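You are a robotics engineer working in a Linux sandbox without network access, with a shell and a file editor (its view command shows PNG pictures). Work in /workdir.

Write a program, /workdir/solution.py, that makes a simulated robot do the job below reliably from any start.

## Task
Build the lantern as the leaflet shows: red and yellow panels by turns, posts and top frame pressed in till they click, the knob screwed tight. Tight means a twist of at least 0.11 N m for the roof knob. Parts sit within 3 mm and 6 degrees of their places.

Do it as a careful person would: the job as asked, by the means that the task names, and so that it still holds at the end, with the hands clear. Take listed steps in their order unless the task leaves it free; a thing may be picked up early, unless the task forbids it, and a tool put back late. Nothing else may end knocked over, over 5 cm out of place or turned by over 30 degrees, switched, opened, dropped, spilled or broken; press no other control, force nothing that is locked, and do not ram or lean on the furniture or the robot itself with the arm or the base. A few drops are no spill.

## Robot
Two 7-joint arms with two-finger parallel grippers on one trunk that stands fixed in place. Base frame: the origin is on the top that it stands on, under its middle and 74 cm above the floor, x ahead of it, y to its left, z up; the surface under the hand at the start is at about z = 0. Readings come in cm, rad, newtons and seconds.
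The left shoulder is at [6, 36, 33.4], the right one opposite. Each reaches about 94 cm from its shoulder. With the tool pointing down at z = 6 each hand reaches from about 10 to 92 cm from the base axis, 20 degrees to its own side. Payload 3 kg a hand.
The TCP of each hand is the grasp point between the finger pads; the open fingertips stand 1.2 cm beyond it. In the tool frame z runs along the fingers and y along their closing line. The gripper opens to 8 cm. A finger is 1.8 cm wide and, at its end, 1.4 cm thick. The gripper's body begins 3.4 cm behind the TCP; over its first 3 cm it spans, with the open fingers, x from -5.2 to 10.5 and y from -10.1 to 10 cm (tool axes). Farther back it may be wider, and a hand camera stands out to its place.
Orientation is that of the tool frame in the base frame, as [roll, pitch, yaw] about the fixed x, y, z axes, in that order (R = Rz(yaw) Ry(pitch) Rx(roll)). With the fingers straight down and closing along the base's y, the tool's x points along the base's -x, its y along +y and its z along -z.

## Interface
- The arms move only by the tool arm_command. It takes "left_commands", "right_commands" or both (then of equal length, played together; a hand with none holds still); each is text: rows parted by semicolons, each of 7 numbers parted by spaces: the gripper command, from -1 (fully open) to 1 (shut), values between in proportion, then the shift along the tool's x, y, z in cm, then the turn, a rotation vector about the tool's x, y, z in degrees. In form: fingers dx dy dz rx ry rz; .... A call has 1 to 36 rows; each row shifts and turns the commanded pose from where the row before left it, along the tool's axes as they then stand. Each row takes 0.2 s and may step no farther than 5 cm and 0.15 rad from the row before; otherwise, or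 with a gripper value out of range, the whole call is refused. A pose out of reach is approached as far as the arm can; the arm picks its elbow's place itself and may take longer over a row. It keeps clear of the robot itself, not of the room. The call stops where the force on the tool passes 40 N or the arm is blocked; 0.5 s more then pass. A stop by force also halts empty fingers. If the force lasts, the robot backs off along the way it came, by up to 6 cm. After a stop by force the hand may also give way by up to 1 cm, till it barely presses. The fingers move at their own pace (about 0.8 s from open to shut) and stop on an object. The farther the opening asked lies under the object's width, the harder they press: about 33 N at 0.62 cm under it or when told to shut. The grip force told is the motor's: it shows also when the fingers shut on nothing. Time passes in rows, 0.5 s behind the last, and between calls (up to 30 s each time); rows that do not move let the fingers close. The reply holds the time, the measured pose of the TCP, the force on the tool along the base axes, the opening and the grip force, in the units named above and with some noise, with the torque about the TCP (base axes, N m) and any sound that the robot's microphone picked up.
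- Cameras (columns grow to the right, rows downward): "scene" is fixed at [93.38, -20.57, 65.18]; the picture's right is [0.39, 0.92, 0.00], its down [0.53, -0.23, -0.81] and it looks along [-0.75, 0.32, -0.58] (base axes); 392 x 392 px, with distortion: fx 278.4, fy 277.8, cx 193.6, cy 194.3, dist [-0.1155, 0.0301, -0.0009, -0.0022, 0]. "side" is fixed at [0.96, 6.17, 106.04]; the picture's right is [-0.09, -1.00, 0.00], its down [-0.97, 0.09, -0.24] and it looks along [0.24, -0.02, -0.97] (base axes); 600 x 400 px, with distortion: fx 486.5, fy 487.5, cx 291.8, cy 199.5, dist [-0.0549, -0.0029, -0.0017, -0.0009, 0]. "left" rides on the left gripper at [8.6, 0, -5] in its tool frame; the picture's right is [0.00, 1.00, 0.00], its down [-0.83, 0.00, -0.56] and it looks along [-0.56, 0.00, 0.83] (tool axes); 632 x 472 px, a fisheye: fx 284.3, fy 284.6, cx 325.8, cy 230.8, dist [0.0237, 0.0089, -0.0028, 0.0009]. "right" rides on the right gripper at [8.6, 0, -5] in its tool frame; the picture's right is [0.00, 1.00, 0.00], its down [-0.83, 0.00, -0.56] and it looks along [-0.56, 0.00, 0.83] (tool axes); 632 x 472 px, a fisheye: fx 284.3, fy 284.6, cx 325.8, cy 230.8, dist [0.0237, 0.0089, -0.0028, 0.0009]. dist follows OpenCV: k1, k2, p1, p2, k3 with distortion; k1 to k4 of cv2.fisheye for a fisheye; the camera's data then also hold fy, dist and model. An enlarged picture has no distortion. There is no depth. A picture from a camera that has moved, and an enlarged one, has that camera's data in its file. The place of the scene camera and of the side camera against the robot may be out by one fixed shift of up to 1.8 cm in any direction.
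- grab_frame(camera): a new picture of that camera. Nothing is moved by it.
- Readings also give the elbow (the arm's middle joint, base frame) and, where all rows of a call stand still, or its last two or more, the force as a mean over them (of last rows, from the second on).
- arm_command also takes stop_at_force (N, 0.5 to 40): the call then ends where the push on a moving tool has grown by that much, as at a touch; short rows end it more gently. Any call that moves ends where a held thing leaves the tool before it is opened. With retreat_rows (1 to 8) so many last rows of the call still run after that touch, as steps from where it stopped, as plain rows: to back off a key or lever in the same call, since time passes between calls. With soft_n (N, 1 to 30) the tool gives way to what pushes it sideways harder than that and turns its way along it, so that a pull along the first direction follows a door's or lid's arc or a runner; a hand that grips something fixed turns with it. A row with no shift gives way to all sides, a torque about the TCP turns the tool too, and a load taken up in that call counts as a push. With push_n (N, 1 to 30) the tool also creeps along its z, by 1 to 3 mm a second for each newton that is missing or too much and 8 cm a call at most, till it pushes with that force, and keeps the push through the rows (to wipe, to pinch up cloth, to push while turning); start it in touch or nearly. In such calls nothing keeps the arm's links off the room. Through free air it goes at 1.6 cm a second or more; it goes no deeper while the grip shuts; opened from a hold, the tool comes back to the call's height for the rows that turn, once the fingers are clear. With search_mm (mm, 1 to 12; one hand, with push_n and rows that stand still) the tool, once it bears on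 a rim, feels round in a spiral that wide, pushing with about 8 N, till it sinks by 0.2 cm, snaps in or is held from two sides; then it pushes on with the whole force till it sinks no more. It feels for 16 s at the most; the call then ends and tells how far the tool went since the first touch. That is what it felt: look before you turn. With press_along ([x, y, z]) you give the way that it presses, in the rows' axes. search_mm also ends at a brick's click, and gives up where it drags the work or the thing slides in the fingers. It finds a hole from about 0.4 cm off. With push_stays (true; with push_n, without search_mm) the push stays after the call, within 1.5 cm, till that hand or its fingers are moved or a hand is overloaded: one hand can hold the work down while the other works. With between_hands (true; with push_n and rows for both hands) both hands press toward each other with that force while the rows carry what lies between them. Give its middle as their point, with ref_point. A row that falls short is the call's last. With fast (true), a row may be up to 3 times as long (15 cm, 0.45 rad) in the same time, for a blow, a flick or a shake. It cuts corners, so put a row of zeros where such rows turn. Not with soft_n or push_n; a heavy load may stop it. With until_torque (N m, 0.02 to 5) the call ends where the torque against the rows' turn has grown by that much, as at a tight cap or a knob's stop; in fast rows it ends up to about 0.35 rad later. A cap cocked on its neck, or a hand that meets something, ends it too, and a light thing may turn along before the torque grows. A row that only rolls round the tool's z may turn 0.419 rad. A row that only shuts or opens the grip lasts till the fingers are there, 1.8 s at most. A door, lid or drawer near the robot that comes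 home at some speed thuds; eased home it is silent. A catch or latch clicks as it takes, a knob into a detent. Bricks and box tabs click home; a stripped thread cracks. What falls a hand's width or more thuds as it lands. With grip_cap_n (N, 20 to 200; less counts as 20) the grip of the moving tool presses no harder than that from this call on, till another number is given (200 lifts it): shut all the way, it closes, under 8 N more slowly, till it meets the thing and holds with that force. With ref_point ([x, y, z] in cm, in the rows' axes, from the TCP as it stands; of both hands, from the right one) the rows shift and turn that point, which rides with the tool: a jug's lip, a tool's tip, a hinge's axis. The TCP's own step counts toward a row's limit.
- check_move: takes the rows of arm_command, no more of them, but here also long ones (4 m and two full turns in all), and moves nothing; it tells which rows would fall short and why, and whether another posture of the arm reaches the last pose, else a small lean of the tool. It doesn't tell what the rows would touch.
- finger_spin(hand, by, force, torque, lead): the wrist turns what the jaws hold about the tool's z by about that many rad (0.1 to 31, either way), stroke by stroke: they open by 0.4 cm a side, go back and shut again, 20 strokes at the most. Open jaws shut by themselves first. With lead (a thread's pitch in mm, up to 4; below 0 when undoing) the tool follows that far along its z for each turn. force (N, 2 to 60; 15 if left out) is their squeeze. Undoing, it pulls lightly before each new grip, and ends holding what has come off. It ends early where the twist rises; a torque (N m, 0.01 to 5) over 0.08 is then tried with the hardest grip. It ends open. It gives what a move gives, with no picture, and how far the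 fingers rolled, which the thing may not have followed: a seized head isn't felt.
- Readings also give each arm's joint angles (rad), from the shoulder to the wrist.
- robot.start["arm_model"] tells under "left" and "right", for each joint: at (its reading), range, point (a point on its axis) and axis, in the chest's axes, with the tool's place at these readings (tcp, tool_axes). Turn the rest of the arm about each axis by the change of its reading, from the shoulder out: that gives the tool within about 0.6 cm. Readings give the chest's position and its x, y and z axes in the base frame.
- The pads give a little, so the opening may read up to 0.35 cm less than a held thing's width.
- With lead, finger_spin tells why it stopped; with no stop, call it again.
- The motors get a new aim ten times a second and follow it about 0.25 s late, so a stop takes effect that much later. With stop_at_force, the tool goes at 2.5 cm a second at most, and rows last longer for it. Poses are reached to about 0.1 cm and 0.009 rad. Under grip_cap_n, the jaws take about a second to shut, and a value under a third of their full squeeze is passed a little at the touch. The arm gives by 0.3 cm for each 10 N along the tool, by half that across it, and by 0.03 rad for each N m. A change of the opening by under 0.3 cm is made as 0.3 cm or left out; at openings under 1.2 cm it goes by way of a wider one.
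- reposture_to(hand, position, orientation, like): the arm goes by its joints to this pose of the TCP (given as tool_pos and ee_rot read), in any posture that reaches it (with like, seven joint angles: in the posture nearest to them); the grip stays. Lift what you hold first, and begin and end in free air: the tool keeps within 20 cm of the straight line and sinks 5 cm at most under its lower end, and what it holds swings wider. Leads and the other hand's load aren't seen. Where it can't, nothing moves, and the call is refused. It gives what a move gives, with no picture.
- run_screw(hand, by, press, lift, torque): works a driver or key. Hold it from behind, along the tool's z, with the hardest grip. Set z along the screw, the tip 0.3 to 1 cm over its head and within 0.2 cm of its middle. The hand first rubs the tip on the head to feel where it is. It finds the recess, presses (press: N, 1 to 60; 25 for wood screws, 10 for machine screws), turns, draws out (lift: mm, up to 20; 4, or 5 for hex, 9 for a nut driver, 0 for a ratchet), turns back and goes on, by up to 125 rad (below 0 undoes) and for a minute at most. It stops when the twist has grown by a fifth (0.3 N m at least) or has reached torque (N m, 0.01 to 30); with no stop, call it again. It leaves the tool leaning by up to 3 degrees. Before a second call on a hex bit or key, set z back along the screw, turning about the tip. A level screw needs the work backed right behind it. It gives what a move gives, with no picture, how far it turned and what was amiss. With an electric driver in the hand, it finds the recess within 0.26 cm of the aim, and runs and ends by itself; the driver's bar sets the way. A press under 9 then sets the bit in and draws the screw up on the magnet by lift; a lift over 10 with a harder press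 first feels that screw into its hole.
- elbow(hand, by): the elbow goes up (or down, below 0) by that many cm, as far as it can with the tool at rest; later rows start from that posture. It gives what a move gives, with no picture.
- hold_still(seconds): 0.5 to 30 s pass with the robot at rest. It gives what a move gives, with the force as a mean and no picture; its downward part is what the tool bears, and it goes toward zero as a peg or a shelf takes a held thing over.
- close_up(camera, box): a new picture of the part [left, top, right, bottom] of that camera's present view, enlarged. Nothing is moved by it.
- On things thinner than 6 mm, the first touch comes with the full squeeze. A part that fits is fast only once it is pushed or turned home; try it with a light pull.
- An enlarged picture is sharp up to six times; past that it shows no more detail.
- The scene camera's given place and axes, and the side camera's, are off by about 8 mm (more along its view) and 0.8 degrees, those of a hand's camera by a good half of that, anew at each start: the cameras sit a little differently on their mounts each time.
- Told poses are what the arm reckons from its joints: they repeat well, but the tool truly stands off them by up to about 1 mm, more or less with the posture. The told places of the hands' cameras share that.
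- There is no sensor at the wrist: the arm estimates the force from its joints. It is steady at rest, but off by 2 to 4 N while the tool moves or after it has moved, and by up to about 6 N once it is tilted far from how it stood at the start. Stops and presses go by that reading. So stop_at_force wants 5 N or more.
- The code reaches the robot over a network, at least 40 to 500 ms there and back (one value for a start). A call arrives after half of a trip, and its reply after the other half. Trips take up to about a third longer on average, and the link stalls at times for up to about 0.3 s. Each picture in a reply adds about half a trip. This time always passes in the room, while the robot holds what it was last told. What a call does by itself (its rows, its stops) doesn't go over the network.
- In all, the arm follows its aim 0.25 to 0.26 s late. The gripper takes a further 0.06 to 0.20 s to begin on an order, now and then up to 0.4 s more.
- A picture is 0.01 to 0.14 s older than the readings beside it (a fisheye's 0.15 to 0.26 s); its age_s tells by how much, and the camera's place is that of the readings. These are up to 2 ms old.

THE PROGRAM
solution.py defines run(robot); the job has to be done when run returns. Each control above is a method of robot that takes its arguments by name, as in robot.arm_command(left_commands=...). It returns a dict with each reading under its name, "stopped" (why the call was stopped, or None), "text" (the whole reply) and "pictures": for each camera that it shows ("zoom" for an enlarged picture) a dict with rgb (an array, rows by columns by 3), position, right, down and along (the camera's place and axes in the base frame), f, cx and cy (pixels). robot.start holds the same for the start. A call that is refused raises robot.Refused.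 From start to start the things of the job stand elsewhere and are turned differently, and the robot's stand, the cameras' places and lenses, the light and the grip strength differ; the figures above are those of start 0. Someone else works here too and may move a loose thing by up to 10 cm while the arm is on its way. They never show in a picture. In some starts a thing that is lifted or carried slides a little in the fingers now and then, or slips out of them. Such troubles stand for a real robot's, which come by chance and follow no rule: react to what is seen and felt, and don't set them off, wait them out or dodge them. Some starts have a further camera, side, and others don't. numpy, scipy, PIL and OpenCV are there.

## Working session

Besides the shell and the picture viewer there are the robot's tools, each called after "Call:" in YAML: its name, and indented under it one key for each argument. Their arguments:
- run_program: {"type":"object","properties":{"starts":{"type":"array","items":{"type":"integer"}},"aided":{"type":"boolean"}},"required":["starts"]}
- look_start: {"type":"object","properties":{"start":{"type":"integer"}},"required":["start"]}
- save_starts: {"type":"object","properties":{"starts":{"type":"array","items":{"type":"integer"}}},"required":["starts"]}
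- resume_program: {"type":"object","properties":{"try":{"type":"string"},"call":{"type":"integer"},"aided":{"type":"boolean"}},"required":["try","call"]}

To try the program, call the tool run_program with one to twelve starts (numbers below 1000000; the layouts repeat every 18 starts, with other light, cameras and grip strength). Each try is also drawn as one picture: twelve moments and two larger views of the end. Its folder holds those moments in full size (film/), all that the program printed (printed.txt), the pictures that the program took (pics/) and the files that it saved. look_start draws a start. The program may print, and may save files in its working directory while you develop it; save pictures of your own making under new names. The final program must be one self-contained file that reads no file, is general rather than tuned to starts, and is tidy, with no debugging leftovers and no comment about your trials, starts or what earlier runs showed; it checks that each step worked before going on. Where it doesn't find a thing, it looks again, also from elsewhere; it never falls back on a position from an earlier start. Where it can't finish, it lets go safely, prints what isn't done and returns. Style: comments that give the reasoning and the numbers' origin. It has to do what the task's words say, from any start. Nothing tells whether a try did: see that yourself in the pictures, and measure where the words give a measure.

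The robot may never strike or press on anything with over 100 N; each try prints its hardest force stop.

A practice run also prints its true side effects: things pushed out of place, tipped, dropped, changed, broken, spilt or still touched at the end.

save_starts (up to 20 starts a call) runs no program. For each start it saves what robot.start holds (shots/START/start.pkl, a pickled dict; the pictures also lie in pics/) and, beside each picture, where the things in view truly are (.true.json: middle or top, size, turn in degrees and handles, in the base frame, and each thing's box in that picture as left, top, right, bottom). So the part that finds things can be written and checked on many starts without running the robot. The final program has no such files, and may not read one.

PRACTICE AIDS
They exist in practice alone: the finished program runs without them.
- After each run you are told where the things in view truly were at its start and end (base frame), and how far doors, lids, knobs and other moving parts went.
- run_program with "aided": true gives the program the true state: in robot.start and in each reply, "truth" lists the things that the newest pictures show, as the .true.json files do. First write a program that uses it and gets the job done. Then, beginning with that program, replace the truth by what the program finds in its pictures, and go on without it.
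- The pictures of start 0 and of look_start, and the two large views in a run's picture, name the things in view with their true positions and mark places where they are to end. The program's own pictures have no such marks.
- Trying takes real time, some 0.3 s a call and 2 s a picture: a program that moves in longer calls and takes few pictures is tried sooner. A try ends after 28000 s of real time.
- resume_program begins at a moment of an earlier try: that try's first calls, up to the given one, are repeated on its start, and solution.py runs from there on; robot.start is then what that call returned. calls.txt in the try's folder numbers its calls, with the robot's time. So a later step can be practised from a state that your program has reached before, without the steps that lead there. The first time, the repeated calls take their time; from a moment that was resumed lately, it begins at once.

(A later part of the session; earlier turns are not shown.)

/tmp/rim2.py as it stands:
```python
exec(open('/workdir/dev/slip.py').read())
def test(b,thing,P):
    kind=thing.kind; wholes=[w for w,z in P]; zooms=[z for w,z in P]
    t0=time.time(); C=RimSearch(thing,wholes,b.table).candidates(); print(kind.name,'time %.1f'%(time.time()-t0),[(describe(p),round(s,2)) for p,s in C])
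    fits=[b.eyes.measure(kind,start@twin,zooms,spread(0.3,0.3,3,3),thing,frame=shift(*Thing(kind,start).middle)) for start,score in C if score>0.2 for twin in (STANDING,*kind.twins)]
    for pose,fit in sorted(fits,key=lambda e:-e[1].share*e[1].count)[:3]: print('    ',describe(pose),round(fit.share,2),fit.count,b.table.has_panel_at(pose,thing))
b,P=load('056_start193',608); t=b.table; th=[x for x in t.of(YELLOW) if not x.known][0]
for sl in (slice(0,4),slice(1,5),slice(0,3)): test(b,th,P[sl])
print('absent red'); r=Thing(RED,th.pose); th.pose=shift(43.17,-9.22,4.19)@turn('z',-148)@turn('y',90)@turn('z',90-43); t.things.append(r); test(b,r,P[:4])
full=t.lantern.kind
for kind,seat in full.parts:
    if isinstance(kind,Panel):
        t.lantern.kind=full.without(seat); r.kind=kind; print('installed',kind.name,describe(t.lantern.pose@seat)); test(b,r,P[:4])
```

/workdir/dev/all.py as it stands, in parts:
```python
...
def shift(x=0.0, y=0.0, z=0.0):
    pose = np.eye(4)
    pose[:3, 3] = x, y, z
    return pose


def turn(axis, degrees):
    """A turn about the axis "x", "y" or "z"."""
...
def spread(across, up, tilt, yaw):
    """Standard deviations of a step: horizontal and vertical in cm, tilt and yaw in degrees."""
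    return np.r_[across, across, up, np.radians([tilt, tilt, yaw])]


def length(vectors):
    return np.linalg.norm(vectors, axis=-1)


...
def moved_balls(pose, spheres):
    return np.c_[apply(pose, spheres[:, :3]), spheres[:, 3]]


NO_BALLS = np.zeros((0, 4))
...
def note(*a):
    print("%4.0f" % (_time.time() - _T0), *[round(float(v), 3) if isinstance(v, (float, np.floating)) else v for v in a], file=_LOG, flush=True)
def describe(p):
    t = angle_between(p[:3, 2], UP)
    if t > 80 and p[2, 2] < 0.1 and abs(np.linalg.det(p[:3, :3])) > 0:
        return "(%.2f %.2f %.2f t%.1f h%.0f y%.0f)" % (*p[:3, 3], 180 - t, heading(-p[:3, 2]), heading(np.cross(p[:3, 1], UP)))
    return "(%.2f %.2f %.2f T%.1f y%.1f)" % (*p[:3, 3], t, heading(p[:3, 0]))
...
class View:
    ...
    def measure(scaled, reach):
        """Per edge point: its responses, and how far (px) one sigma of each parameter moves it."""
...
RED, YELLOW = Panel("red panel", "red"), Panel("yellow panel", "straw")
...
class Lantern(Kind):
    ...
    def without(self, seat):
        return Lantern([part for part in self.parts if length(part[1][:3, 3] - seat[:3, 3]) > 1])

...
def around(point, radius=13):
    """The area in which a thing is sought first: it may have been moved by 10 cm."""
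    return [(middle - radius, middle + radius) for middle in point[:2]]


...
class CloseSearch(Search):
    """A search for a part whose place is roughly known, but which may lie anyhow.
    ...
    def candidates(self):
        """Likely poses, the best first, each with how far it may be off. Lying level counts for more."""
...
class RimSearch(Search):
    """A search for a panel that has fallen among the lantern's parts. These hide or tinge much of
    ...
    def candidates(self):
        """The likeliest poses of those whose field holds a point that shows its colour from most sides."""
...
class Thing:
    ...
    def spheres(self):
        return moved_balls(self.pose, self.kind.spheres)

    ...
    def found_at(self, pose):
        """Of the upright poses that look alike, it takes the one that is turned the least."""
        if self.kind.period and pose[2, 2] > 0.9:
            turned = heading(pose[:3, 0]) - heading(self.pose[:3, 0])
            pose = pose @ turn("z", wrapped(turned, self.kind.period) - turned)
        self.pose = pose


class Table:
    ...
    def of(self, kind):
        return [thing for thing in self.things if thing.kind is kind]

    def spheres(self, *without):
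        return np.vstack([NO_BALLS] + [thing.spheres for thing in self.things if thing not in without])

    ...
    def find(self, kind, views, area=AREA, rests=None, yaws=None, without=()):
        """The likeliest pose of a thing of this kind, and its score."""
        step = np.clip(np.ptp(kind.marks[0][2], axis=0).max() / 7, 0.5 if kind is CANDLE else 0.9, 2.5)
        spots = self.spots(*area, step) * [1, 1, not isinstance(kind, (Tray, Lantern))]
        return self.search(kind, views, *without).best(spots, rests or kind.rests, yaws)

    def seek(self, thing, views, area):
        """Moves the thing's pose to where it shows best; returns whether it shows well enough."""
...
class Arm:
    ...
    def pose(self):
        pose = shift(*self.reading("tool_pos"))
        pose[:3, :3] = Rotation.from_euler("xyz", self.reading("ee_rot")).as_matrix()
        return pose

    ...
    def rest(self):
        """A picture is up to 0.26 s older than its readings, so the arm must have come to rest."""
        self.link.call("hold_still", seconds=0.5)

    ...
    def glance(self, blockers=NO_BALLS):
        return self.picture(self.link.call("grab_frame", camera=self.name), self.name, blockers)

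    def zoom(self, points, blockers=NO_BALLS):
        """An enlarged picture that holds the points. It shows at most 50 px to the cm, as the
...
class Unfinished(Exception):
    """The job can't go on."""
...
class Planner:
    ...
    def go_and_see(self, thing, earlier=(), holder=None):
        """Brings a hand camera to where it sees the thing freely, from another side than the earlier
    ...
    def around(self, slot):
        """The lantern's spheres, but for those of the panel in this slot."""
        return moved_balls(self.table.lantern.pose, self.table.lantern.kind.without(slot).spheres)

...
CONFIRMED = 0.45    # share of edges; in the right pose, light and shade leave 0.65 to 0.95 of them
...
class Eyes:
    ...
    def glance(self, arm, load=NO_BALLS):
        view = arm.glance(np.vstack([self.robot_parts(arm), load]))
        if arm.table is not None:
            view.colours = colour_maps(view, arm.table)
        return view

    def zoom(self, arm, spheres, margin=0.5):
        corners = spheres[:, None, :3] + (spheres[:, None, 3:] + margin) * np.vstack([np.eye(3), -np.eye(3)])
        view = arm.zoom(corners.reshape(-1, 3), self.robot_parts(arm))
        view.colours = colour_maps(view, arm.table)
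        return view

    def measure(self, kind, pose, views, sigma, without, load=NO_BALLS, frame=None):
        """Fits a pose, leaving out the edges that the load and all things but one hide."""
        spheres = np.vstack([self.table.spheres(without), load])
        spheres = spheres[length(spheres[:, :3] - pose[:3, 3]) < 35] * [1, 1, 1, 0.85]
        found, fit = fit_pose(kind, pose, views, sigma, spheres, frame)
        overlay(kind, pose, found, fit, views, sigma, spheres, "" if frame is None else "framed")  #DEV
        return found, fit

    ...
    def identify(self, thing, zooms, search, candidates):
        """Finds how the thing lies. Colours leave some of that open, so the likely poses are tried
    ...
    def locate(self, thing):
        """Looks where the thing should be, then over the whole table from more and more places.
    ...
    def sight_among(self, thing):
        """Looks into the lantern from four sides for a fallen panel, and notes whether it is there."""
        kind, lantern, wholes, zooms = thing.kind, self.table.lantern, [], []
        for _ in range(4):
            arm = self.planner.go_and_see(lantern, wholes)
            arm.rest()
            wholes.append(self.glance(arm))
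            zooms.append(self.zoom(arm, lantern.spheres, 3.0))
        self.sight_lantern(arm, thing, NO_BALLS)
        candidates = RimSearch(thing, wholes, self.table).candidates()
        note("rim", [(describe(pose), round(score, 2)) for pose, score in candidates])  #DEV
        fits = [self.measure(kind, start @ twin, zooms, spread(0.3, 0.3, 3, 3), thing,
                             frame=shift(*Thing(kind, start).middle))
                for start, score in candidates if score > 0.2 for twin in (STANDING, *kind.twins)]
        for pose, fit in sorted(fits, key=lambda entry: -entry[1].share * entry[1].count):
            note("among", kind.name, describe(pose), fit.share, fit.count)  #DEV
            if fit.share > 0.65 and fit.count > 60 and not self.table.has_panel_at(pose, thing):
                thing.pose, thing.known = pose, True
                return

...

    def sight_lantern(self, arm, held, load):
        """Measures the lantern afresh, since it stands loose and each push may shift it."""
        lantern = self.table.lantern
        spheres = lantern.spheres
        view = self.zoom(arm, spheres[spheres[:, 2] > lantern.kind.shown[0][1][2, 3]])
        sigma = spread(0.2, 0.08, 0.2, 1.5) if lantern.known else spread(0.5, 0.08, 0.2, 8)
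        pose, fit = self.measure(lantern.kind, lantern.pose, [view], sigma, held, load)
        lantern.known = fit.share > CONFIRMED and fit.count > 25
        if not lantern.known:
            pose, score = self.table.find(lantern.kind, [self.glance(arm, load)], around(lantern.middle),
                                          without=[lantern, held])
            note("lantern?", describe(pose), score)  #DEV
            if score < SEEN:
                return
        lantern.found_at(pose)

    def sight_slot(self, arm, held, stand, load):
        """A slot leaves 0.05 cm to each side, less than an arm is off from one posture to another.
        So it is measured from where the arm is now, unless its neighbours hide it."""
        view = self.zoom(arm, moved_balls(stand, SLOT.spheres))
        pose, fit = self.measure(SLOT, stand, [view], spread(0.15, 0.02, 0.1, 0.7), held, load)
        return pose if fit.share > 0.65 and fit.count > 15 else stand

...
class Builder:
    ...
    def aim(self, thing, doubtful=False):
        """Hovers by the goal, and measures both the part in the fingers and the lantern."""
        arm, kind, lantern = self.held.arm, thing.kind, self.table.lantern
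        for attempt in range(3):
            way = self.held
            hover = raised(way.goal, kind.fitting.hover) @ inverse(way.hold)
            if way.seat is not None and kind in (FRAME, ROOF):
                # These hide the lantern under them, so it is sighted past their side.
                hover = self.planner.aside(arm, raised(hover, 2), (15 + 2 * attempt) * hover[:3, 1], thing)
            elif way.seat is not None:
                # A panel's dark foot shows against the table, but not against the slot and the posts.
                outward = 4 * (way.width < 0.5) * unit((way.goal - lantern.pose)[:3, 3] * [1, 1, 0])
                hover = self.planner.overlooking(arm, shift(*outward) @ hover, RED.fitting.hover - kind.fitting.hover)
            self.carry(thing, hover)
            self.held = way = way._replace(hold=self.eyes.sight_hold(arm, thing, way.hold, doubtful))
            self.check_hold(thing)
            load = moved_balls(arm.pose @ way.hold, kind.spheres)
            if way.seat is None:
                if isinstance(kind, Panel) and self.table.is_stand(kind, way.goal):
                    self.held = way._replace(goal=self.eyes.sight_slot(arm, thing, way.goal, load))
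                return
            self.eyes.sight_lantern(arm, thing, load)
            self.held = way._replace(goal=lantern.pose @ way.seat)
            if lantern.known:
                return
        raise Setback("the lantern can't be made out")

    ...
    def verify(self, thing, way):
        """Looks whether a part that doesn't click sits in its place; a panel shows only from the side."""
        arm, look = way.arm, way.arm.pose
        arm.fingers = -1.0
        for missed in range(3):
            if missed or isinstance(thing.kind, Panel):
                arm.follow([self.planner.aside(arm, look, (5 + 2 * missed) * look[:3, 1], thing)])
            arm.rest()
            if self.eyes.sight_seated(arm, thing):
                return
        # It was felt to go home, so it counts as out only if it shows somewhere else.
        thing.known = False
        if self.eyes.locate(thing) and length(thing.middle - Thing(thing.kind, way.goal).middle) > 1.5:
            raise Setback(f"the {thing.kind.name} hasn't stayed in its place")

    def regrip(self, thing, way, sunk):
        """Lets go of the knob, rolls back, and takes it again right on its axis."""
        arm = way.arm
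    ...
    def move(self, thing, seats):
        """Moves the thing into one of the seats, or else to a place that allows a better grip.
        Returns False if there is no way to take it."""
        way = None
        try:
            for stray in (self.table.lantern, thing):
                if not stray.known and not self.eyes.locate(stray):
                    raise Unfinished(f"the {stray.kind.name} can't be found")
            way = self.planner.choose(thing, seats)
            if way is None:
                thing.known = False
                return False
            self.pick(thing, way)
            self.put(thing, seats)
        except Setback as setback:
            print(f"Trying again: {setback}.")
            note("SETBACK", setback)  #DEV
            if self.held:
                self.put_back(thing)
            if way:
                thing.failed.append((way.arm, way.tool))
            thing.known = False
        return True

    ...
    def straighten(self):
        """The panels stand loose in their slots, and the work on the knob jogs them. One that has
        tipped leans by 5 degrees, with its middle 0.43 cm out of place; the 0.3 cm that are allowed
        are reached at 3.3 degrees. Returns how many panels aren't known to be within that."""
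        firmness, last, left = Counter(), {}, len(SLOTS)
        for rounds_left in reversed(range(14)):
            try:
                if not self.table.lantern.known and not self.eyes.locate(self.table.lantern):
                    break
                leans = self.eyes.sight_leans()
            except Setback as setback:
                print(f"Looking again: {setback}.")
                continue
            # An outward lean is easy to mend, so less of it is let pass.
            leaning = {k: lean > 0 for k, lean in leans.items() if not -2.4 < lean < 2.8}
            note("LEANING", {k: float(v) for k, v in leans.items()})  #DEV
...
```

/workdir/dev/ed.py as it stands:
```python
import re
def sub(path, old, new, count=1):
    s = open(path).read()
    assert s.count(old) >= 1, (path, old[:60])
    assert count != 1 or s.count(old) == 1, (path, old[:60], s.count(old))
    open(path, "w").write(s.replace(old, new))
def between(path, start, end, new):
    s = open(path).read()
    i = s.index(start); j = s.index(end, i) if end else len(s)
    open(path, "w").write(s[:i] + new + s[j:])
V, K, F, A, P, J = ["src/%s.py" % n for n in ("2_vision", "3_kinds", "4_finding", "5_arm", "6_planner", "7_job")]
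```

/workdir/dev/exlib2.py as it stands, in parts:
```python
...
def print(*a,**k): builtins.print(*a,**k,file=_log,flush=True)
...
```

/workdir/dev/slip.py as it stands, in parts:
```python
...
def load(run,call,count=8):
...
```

View /workdir/view/a.png

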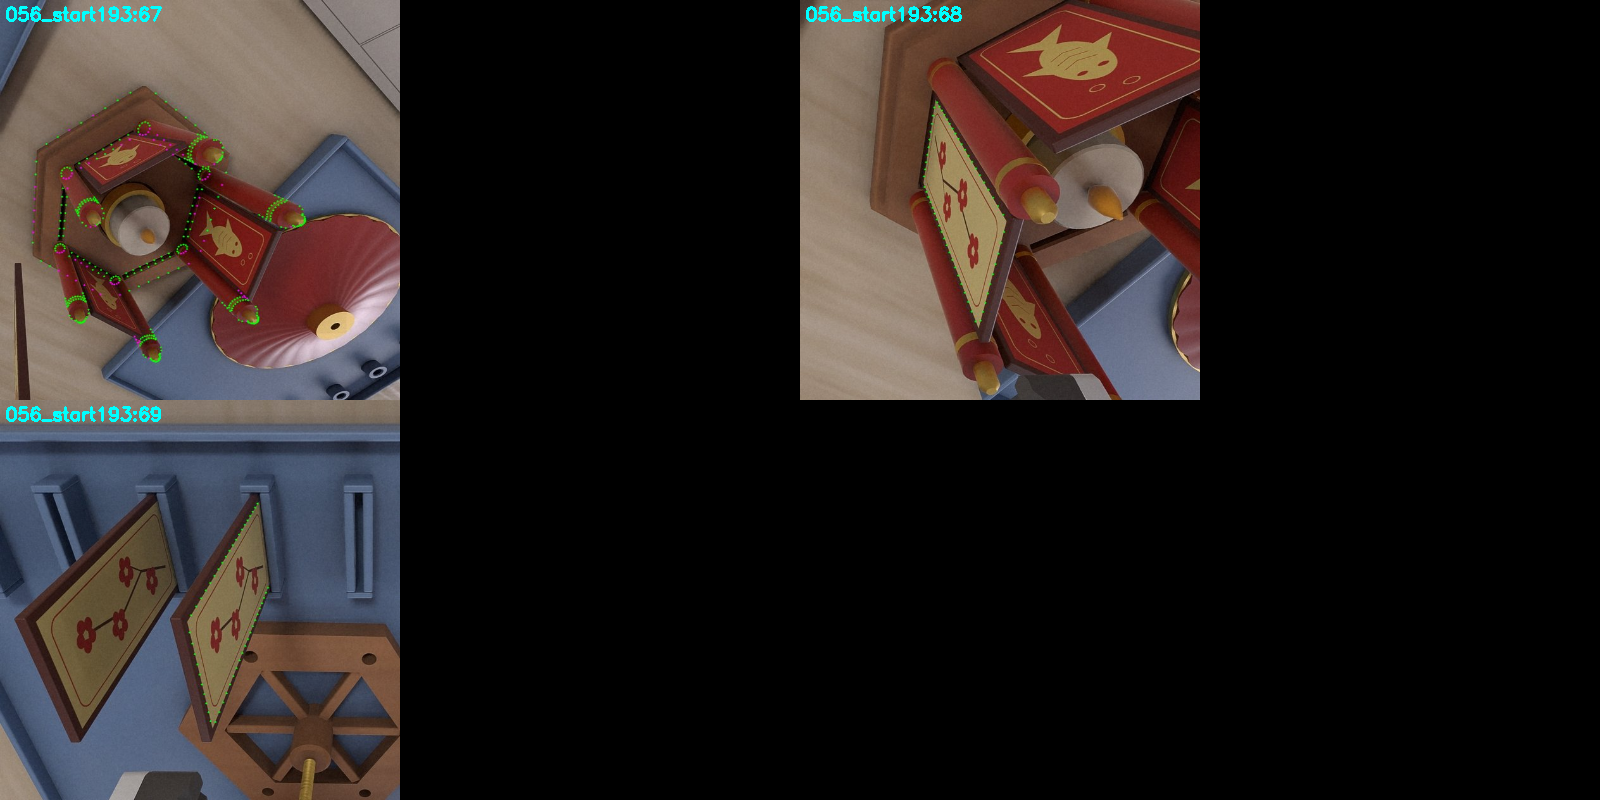

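```bash
cd /workdir; awk '$1==867' runs/056_start193/log.txt | grep travel | rev | cut -c1-20 | rev; grep -l "identify lantern" runs/0[3-5]*/log.txt | head -20; grep -h "identify lantern\|lantern?" runs/0[3-5]*/log.txt | cut -c1-120 | head -20; cat >> /tmp/rim2.py <<'EOF'
EOF
cat > /tmp/rim3.py <<'EOF'
src=open('/tmp/rim2.py').read().split("b,P=load")[0]; exec(src)
b,P=load('056_start193',608); t=b.table; th=[x for x in t.of(YELLOW) if not x.known][0]; L=t.lantern
p0=L.pose.copy()
for sl in (slice(0,2),slice(2,4),slice(1,3)):
    L.pose=p0
    wholes=[w for w,z in P[sl]]; zooms=[z for w,z in P[sl]]
    t0=time.time()
    print(t.seek(L,wholes,around(L.middle))); S=CloseSearch(L,wholes,t); C=S.candidates(); print(len(C),[describe(c[0]) for c in C[:3]])
    b.eyes.identify(L,zooms,S,C); print(L.known,time.time()-t0)
print(describe(L.pose))
test(b,th,P[:4])
print('absent red'); r=Thing(RED,th.pose); th.pose=RimSearch(th,[w for w,z in P[:4]],t).candidates()[0][0]; t.things.append(r); test(b,r,P[:4])
full=t.lantern.kind
for kind,seat in full.parts:
    if isinstance(kind,Panel):
        t.lantern.kind=full.without(seat); r.kind=kind; print('installed',kind.name,describe(t.lantern.pose@seat)); test(b,r,P[:4])
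EOF
python3 /tmp/rim3.py | cut -c1-230
```

```text
runs/052_start153/log.txt
 407 lantern? (38.97 -10.35 0.00 T0.0 y32.7) 0.755
 237 lantern? (29.56 -7.39 0.00 T0.0 y14.5) 0.268
 266 lantern? (32.58 -2.93 0.00 T0.0 y47.3) 0.236
 292 lantern? (30.18 -8.12 0.00 T0.0 y23.3) 0.26
 228 lantern? (45.09 -8.39 0.00 T0.0 y45.1) 0.676
 234 lantern? (44.89 -8.70 0.00 T0.0 y28.1) 0.784
 675 lantern? (45.32 -8.61 0.00 T0.0 y19.3) 0.832
 683 lantern? (45.29 -8.96 0.00 T0.0 y37.9) 0.823
 160 identify lantern (27.69 6.10 -0.10 T0.2 y-76.4) 0.708 0.646 #15
 171 identify lantern (27.65 6.10 -0.11 T0.0 y-84.5) 0.721 0.654 #23
 322 identify lantern (27.68 6.10 -0.17 T0.1 y-88.9) 0.748 0.766 #42
 331 identify lantern (27.71 6.13 -0.13 T0.1 y12.5) 0.746 0.744 #50
 353 identify lantern (27.74 6.11 -0.14 T0.3 y-56.8) 0.745 0.762 #59
 363 identify lantern (27.68 6.15 -0.17 T0.1 y123.2) 0.736 0.748 #67
 387 identify lantern (27.69 6.21 -0.17 T0.4 y-157.8) 0.747 0.731 #76
 396 identify lantern (27.70 6.16 -0.13 T0.2 y-120.0) 0.741 0.769 #84
 420 identify lantern (27.69 6.10 -0.16 T0.2 y-147.9) 0.751 0.763 #93
 429 identify lantern (27.67 6.12 -0.13 T0.1 y-89.1) 0.748 0.733 #101
   1 seek lantern (38.74 -7.99 0.00 T0.0 y46.9) 0.236
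False
8 ['(39.37 -3.02 0.69 t67.8 h93 y-151)', '(38.96 -5.47 2.88 t38.3 h88 y-167)', '(40.16 -2.63 0.02 t70.3 h83 y-79)']
   7 identify lantern (38.64 -7.94 -0.01 T3.9 y-75.7) 0.247 0.166 #0
False 5.5615668296813965
   7 seek lantern (38.79 -8.26 0.00 T0.0 y40.9) 0.043
False
8 ['(40.47 -6.71 -2.82 T34.3 y-142.5)', '(37.01 -8.70 2.40 T0.0 y-4.8)', '(37.05 -8.73 2.40 T0.0 y56.3)']
  11 identify lantern (37.40 -8.56 2.34 T0.7 y32.3) 0.224 -0.104 #0
False 4.696015119552612
  11 seek lantern (38.62 -8.60 -0.00 T0.0 y27.6) 0.112
False
8 ['(37.74 -8.37 2.40 T0.0 y47.8)', '(38.01 -6.30 3.52 t15.0 h114 y-81)', '(40.44 -3.96 1.80 t54.5 h68 y104)']
  15 identify lantern (38.09 -7.50 2.40 T0.7 y32.9) 0.219 -0.086 #0
False 3.583899736404419
(38.09 -7.50 2.40 T0.7 y32.9)
yellow panel time 5.2 [('(42.98 -9.50 4.63 t89.2 h32 y31)', np.float64(0.7)), ('(42.99 -9.35 4.52 t88.9 h33 y32)', np.float64(0.7)), ('(43.03 -9.51 4.52 t90.2 h31 y-148)', np.float64(0.7)), ('(32.65 -15.78 4.46 t90.6 h-149 y30)', 
     (43.14 -9.20 4.26 t90.1 h32 y32) 0.81 170 False
     (43.13 -9.19 4.26 t90.1 h32 y-148) 0.81 170 False
     (43.13 -9.20 4.26 t90.1 h32 y32) 0.81 170 False
absent red
red panel time 5.3 [('(32.49 -10.24 2.50 T21.8 y97.0)', np.float64(0.57)), ('(36.88 -9.65 13.97 t20.9 h9 y96)', np.float64(0.57)), ('(36.91 -9.59 13.57 t20.7 h8 y-83)', np.float64(0.57)), ('(36.89 -9.60 14.08 t21.4 h9 y96)', np.fl
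     (36.77 -9.68 13.65 t19.5 h7 y97) 0.27 52 False
     (36.73 -9.72 13.58 t20.4 h7 y-85) 0.26 53 False
     (32.68 -10.16 2.11 T20.6 y-82.6) 0.29 46 False
installed red panel (32.90 -7.75 3.60 T0.7 y-87.1)
red panel time 5.3 [('(36.80 -9.52 13.91 t20.1 h14 y93)', np.float64(0.64)), ('(37.07 -9.58 13.77 t21.9 h9 y-91)', np.float64(0.64)), ('(32.56 -10.71 2.44 T21.7 y104.4)', np.float64(0.62)), ('(34.86 -13.53 6.27 t77.3 h-87 y51)', n
     (32.55 -10.21 2.43 T19.1 y104.0) 0.31 50 False
     (36.68 -9.67 13.74 t19.8 h10 y91) 0.25 57 False
     (36.91 -9.74 13.60 t21.2 h8 y-92) 0.24 55 False
installed red panel (40.46 -2.87 3.54 T0.7 y152.9)
red panel time 6.2 [('(41.25 -2.80 13.64 t2.2 h-160 y-11)', np.float64(0.76)), ('(41.03 -2.56 3.02 T9.2 y-32.4)', np.float64(0.75)), ('(41.37 -2.98 13.68 t3.3 h-108 y-12)', np.float64(0.75)), ('(41.38 -2.96 13.61 t3.3 h-118 y-13)'
     (40.19 -4.66 15.16 t11.0 h-139 y-32) 0.53 40 False
     (42.06 -2.67 1.44 T1.8 y-11.2) 0.69 18 False
     (41.68 -2.71 13.43 t1.6 h172 y-12) 0.56 18 False
installed red panel (40.91 -11.85 3.64 T0.7 y-147.1)
red panel time 5.0 [('(42.07 -13.36 13.49 t4.5 h-67 y45)', np.float64(0.69)), ('(42.32 -13.42 13.20 t4.7 h-41 y44)', np.float64(0.69)), ('(42.34 -13.42 13.33 t5.7 h-31 y-136)', np.float64(0.69)), ('(42.32 -13.44 13.36 t6.2 h-30 y-
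     (41.58 -12.35 1.27 T4.6 y-143.3) 0.59 63 False
     (42.12 -13.22 13.00 t3.8 h-53 y-145) 0.49 65 False
     (41.65 -12.43 1.34 T3.7 y37.3) 0.53 58 False
installed yellow panel (35.27 -3.13 3.55 T0.7 y32.9)
yellow panel time 5.1 [('(35.66 -3.60 14.26 t2.8 h-137 y-154)', np.float64(0.7)), ('(35.76 -3.52 14.16 t2.3 h-115 y-156)', np.float64(0.69)), ('(35.39 -3.41 13.80 t4.3 h-170 y-153)', np.float64(0.68)), ('(35.44 -3.38 13.82 t3.5 h-
     (36.32 -3.40 1.54 T4.1 y-147.3) 0.92 36 False
     (35.27 -3.55 13.78 t4.7 h-174 y-146) 0.64 38 False
     (36.40 -3.27 1.95 T4.2 y-149.3) 0.77 30 Falsebash: rev: command not found
bash: rev: command not found
```

```bash
cd /workdir; cat > /tmp/e.py <<'EOF'
exec(open("dev/ed.py").read())
between(J,'    def sight_lantern(self, arm, held, load):','    def sight_slot(','''    def sight_lantern(self, arm, held=None, load=NO_BALLS):
        """Measures the lantern afresh, since it stands loose and each push may shift it. Returns
        whether it is about where it was. If not, its colours tell roughly where it stands, but
        with posts and panels in the way only its edges tell how it is turned."""
        lantern = self.table.lantern
        before, shown = lantern.pose, lantern.kind.spheres[lantern.kind.spheres[:, 2] > lantern.kind.shown[0][1][2, 3]]

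        def fitted(start, view, sigma):
            lantern.pose = start        # as it hides some of its own edges
            return self.measure(lantern.kind, start, [view], sigma, held, load)

        fits = [fitted(before, self.zoom(arm, moved_balls(before, shown)), spread(0.2, 0.08, 0.2, 1.5))]
        if fits[0][1].share < 0.6:
            found, _ = self.table.find(lantern.kind, [self.glance(arm, load)], around(lantern.middle),
                                       without=[lantern, held])
            note("lantern?", describe(found), _)  #DEV
            start = shift(*(found - before)[:2, 3]) @ before
            view = self.zoom(arm, moved_balls(start, shown), 1.5)
            fits += [fitted(start @ turn("z", yaw), view, spread(0.5, 0.08, 0.2, 8)) for yaw in (0, -20, 20)]
        pose, fit = max(fits, key=lambda entry: entry[1].share * (entry[1].count > 25))
        lantern.pose, lantern.known = before, fit.share > CONFIRMED and fit.count > 25
        if lantern.known:
            lantern.found_at(pose)
        return lantern.known and length((pose - before)[:3, 3]) < 0.7

    def locate_lantern(self):
        """Looks for the lantern from up to five sides; returns whether it was found."""
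        lantern, wholes = self.table.lantern, []
        for _ in range(5):
            arm = self.planner.go_and_see(lantern, wholes)
            arm.rest()
            if self.sight_lantern(arm):
                break
            wholes.append(self.glance(arm))
        return lantern.known

''')
sub(J,'''        self.sight_lantern(arm, thing, NO_BALLS)
''','')
sub(J,'''            self.eyes.sight_lantern(arm, thing, load)
            self.held = way._replace(goal=lantern.pose @ way.seat)
            if lantern.known:
                return
''','''            stayed = self.eyes.sight_lantern(arm, thing, load)
            self.held = way._replace(goal=lantern.pose @ way.seat)
            if stayed:
                return
''')
sub(J,'''        way = None
        try:
            for stray in (self.table.lantern, thing):
                if not stray.known and not self.eyes.locate(stray):
                    raise Unfinished(f"the {stray.kind.name} can't be found")
''','''        way, lantern = None, self.table.lantern
        try:
            if not lantern.known and not self.eyes.locate_lantern():
                raise Unfinished("the lantern can't be found")
            if not thing.known and not self.eyes.locate(thing):
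                raise Unfinished(f"the {thing.kind.name} can't be found")
''')
sub(J,'''            thing.known = False
        return True

    def drag(''','''            thing.known = False
            if length((thing.middle - lantern.middle)[:2]) < 20:
                lantern.known = False       # whatever went wrong so near to it may have shifted it
        return True

    def drag(''')
sub(J,"not self.eyes.locate(self.table.lantern)","not self.eyes.locate_lantern()")
EOF
python3 /tmp/e.py; cat > /tmp/rim3.py <<'EOF'
src=open('/tmp/rim2.py').read().split("b,P=load")[0]; exec(src)
b,P=load('056_start193',608); t=b.table; th=[x for x in t.of(YELLOW) if not x.known][0]; L=t.lantern
def overlay(kind, prior, pose, fit, *a): 
    if kind.name=='lantern': print('     ',describe(pose),round(fit.share,2),fit.count)
p0=L.pose.copy()
for w,z in P[:4]:
    L.pose=p0; b.eyes.zoom=lambda *a:z; b.eyes.glance=lambda *a:w
    t0=time.time(); print(b.eyes.sight_lantern(None),L.known,describe(L.pose),time.time()-t0)
    if L.known: good=L.pose
L.pose=good
test(b,th,P[:4])
print('absent red'); r=Thing(RED,th.pose); th.pose=RimSearch(th,[w for w,z in P[:4]],t).candidates()[0][0]; t.things.append(r); test(b,r,P[:4])
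full=t.lantern.kind
for kind,seat in full.parts:
    if isinstance(kind,Panel):
        t.lantern.kind=full.without(seat); r.kind=kind; print('installed',kind.name,describe(t.lantern.pose@seat)); test(b,r,P[:4])
EOF
python3 /tmp/rim3.py | cut -c1-150
```

```text
      (39.26 -6.19 -0.00 T0.1 y32.8) 0.24 48
   1 lantern? (38.36 -7.60 0.00 T0.0 y21.0) 0.441
      (38.92 -8.18 -0.00 T0.0 y32.9) 0.71 150
      (39.16 -8.33 -0.04 T0.1 y9.1) 0.18 47
      (38.92 -8.18 0.00 T0.0 y32.8) 0.7 156
False True (38.92 -8.18 -0.00 T0.0 y32.9) 0.9349477291107178
      (39.73 -6.40 -0.02 T0.0 y32.6) 0.19 37
   2 lantern? (38.32 -9.62 0.00 T0.0 y15.3) 0.232
      (38.92 -8.17 0.03 T0.0 y32.8) 0.6 125
      (37.78 -9.19 -0.05 T0.1 y14.2) 0.2 56
      (38.91 -8.11 -0.03 T0.1 y32.2) 0.45 107
False True (38.92 -8.17 0.03 T0.0 y32.8) 0.8790602684020996
      (39.41 -6.40 -0.04 T0.1 y28.7) 0.17 13
   3 lantern? (51.51 -4.66 0.00 T0.0 y36.0) 0.047
      (51.51 -4.66 -0.03 T0.0 y30.3) 0.0 0
      (51.51 -4.66 -0.03 T0.0 y10.3) 0.0 0
      (51.51 -4.66 -0.03 T0.0 y50.3) 0.0 0
False False (39.60 -6.20 -0.03 T0.0 y30.3) 0.33275532722473145
      (39.52 -6.25 -0.05 T0.1 y30.1) 0.18 24
   3 lantern? (36.10 -8.70 0.00 T0.0 y-0.8) 0.25
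      (36.44 -9.31 -0.02 T0.1 y34.4) 0.14 20
      (36.01 -8.56 -0.02 T0.0 y7.8) 0.18 29
      (36.88 -8.42 0.00 T0.0 y53.5) 0.2 15
False False (39.60 -6.20 -0.03 T0.0 y30.3) 0.8296778202056885
yellow panel time 5.1 [('(32.68 -15.67 4.15 t88.7 h-149 y-148)', np.float64(1.02)), ('(32.64 -15.72 4.14 t89.9 h-149 y-148)', np.float64(1.01)), ('(32
     (43.15 -9.21 4.24 t90.0 h32 y-148) 0.9 220 False
     (43.14 -9.20 4.25 t90.0 h32 y-148) 0.9 220 False
     (43.14 -9.20 4.25 t90.0 h32 y32) 0.9 220 False
absent red
red panel time 6.3 [('(60.07 -18.76 8.70 t66.8 h7 y134)', np.float64(0.46)), ('(49.28 -18.92 2.99 T65.1 y-101.3)', np.float64(0.45)), ('(60.89 -17.98 
     (49.06 -20.19 4.01 T66.9 y104.2) 0.5 7 False
     (49.44 -18.79 3.57 T67.3 y-101.4) 0.36 5 False
     (60.11 -19.86 8.06 t64.4 h-5 y-127) 0.27 3 False
installed red panel (33.73 -8.42 1.23 T0.0 y-87.2)
red panel time 6.2 [('(32.74 -8.66 13.26 t5.2 h-169 y-86)', np.float64(0.91)), ('(32.77 -8.55 13.25 t5.0 h-178 y-85)', np.float64(0.91)), ('(33.82 -8.
     (32.78 -8.52 13.29 t4.7 h-178 y-87) 0.82 145 False
     (32.78 -8.52 13.28 t4.7 h-178 y-87) 0.82 145 False
     (32.78 -8.52 13.28 t4.7 h-178 y93) 0.82 145 False
installed red panel (41.29 -3.55 1.23 T0.0 y152.8)
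red panel time 5.1 [('(41.49 -2.98 13.51 t1.3 h59 y-24)', np.float64(1.2)), ('(41.46 -2.93 13.57 t1.5 h73 y-23)', np.float64(1.2)), ('(41.55 -2.91 13.
     (41.78 -2.61 13.41 t5.8 h60 y155) 0.83 49 False
     (41.42 -2.91 13.46 t3.6 h68 y-25) 0.76 52 False
     (41.16 -3.66 1.34 T5.7 y-25.4) 0.77 51 False
installed red panel (41.73 -12.53 1.23 T0.0 y-147.2)
red panel time 5.7 [('(42.16 -13.47 13.23 t5.0 h-54 y42)', np.float64(0.98)), ('(42.22 -13.43 13.20 t4.9 h-50 y-139)', np.float64(0.98)), ('(42.17 -13
     (41.65 -12.57 1.13 T4.0 y33.4) 0.88 149 False
     (41.65 -12.57 1.13 T4.0 y-146.6) 0.88 149 False
     (41.65 -12.57 1.13 T4.0 y-146.7) 0.88 149 False
installed yellow panel (36.10 -3.80 1.23 T0.0 y32.8)
yellow panel time 6.6 [('(35.56 -3.21 13.71 t3.0 h152 y-155)', np.float64(0.89)), ('(35.57 -3.20 13.68 t3.3 h143 y25)', np.float64(0.89)), ('(35.54 -3
     (36.15 -3.79 1.20 T4.6 y32.7) 1.0 45 False
     (35.61 -2.98 13.32 t4.8 h121 y32) 0.81 48 False
     (35.68 -2.84 13.55 t4.8 h119 y32) 0.79 46 False
```

```bash
cd /workdir && wc -l src/* && ls dev && cat dev/build.py && ls runs | tail -20
```

```text
    62 src/0_dev.txt
   122 src/1_geometry.py
   257 src/2_vision.py
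   341 src/3_kinds.py
   397 src/4_finding.py
   297 src/5_arm.py
   612 src/6_planner.py
   808 src/7_job.py
  2896 total
all.py
b2.txt
b3.txt
bench.txt
bs.sh
build.py
cal.pkl
collect.py
cp.py
ed.py
ev.sh
exlib.py
exlib2.py
geo.py
h3.txt
harness.txt
kin.py
lg.py
lg.sh
m.py
m1.py
m2.py
m3.py
m4.py
m5.py
m6.py
m7.py
m8.py
m9.py
mont.py
mount0r.npy
mount16l.npy
mount16r.npy
probe1.txt
racks.py
rf.py
sl.sh
slip.py
stops.pkl
sv.py
t1.py
t10.py
t11.py
t12.py
t2.py
t20.py
t21.py
t22.py
t23.py
t3.py
t4.py
t5.py
t6.py
t7.py
t8.py
t9.py
truth.pkl
truth.py
unused.py
v1.py
v2.py
v3.py
worlds.pkl
import glob,sys,pickle,re
# build.py [final | resume RUN CALL | extra.py]
a=sys.argv[1:]; dev=a[:1]!=['final']
parts=[open(f).read() for f in sorted(glob.glob('/workdir/src/*.py'))]
if dev: parts.insert(1,open('/workdir/src/0_dev.txt').read())
s='\n'.join(p.strip('\n')+'\n\n' for p in parts).rstrip('\n')+'\n'
if not dev: s=''.join(l for l in s.splitlines(True) if '#DEV' not in l)
if a[:1]==['resume']:
    d=glob.glob('/workdir/runs/'+a[1]+'*')[0]; cp=pickle.load(open(f'{d}/cp{int(a[2]):04d}.pkl','rb'))
    pic=pickle.load(open('/workdir/shots/0/start.pkl','rb'))
    s+='''
_CP = %r
def _restore(robot):
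    K = {k.name: k for k in (TRAY, LEAFLET, BASE, HOLDER, CANDLE, POST, RED, YELLOW, FRAME, ROOF, KNOB)}
    start = dict(_CP["readings"]); start.update(robot.start); start["pictures"] = {h: robot.grab_frame(camera=h)["pictures"][h] for h in ("left", "right")}
    class R:
        def __getattr__(s, n): return start if n == "start" else getattr(robot, n)
    b = Builder(R()); t = b.table; b.link.count = _CP["count"] + 2; b.link.pictures = 2
    K["lantern"] = Lantern(tuple((K[n], np.array(p)) for n, p in _CP["parts"]))
    for n, p, known, sd in _CP["things"]:
        t.things.append(Thing(K[n], np.array(p), known)); t.things[-1].set_down = sd
    t.lantern = t.of(K["lantern"])[0]; t.stands = {K[n]: list(np.array(v)) for n, v in _CP["stands"].items()}; t.stands[YELLOW] = t.stands[RED]
    b.planner.busy = set()
    for arm, (m, c, f, busy) in zip(b.arms, _CP["arms"]):
        arm.mount, arm.table, arm.fingers = np.array(m), np.array(c), f
        if busy: b.planner.busy.add(arm)
    return b
def run(robot):
    b = _restore(robot); left = %d
    try:
        for kind, seats in STEPS:
            for _ in range(b.missing().count(kind.name)):
                if left: b.install(kind, seats); left -= 1
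    except Unfinished as r: print("Stopped", r)
    b.finish()
'''%(cp,int(a[3]) if len(a)>3 and a[3].isdigit() else 99)
if a and a[-1].endswith('.py'): s+=open(a[-1]).read()
open('/workdir/solution.py','w').write(s); compile(s,'solution.py','exec'); print(len(s.splitlines()),'lines')
053_start153
054_start153
055_start162
055_start164
055_start168
055_start171
055_start172
055_start179
056_start181
056_start183
056_start184
056_start185
056_start187
056_start188
056_start191
056_start192
056_start193
056_start194
056_start195
056_start196
```

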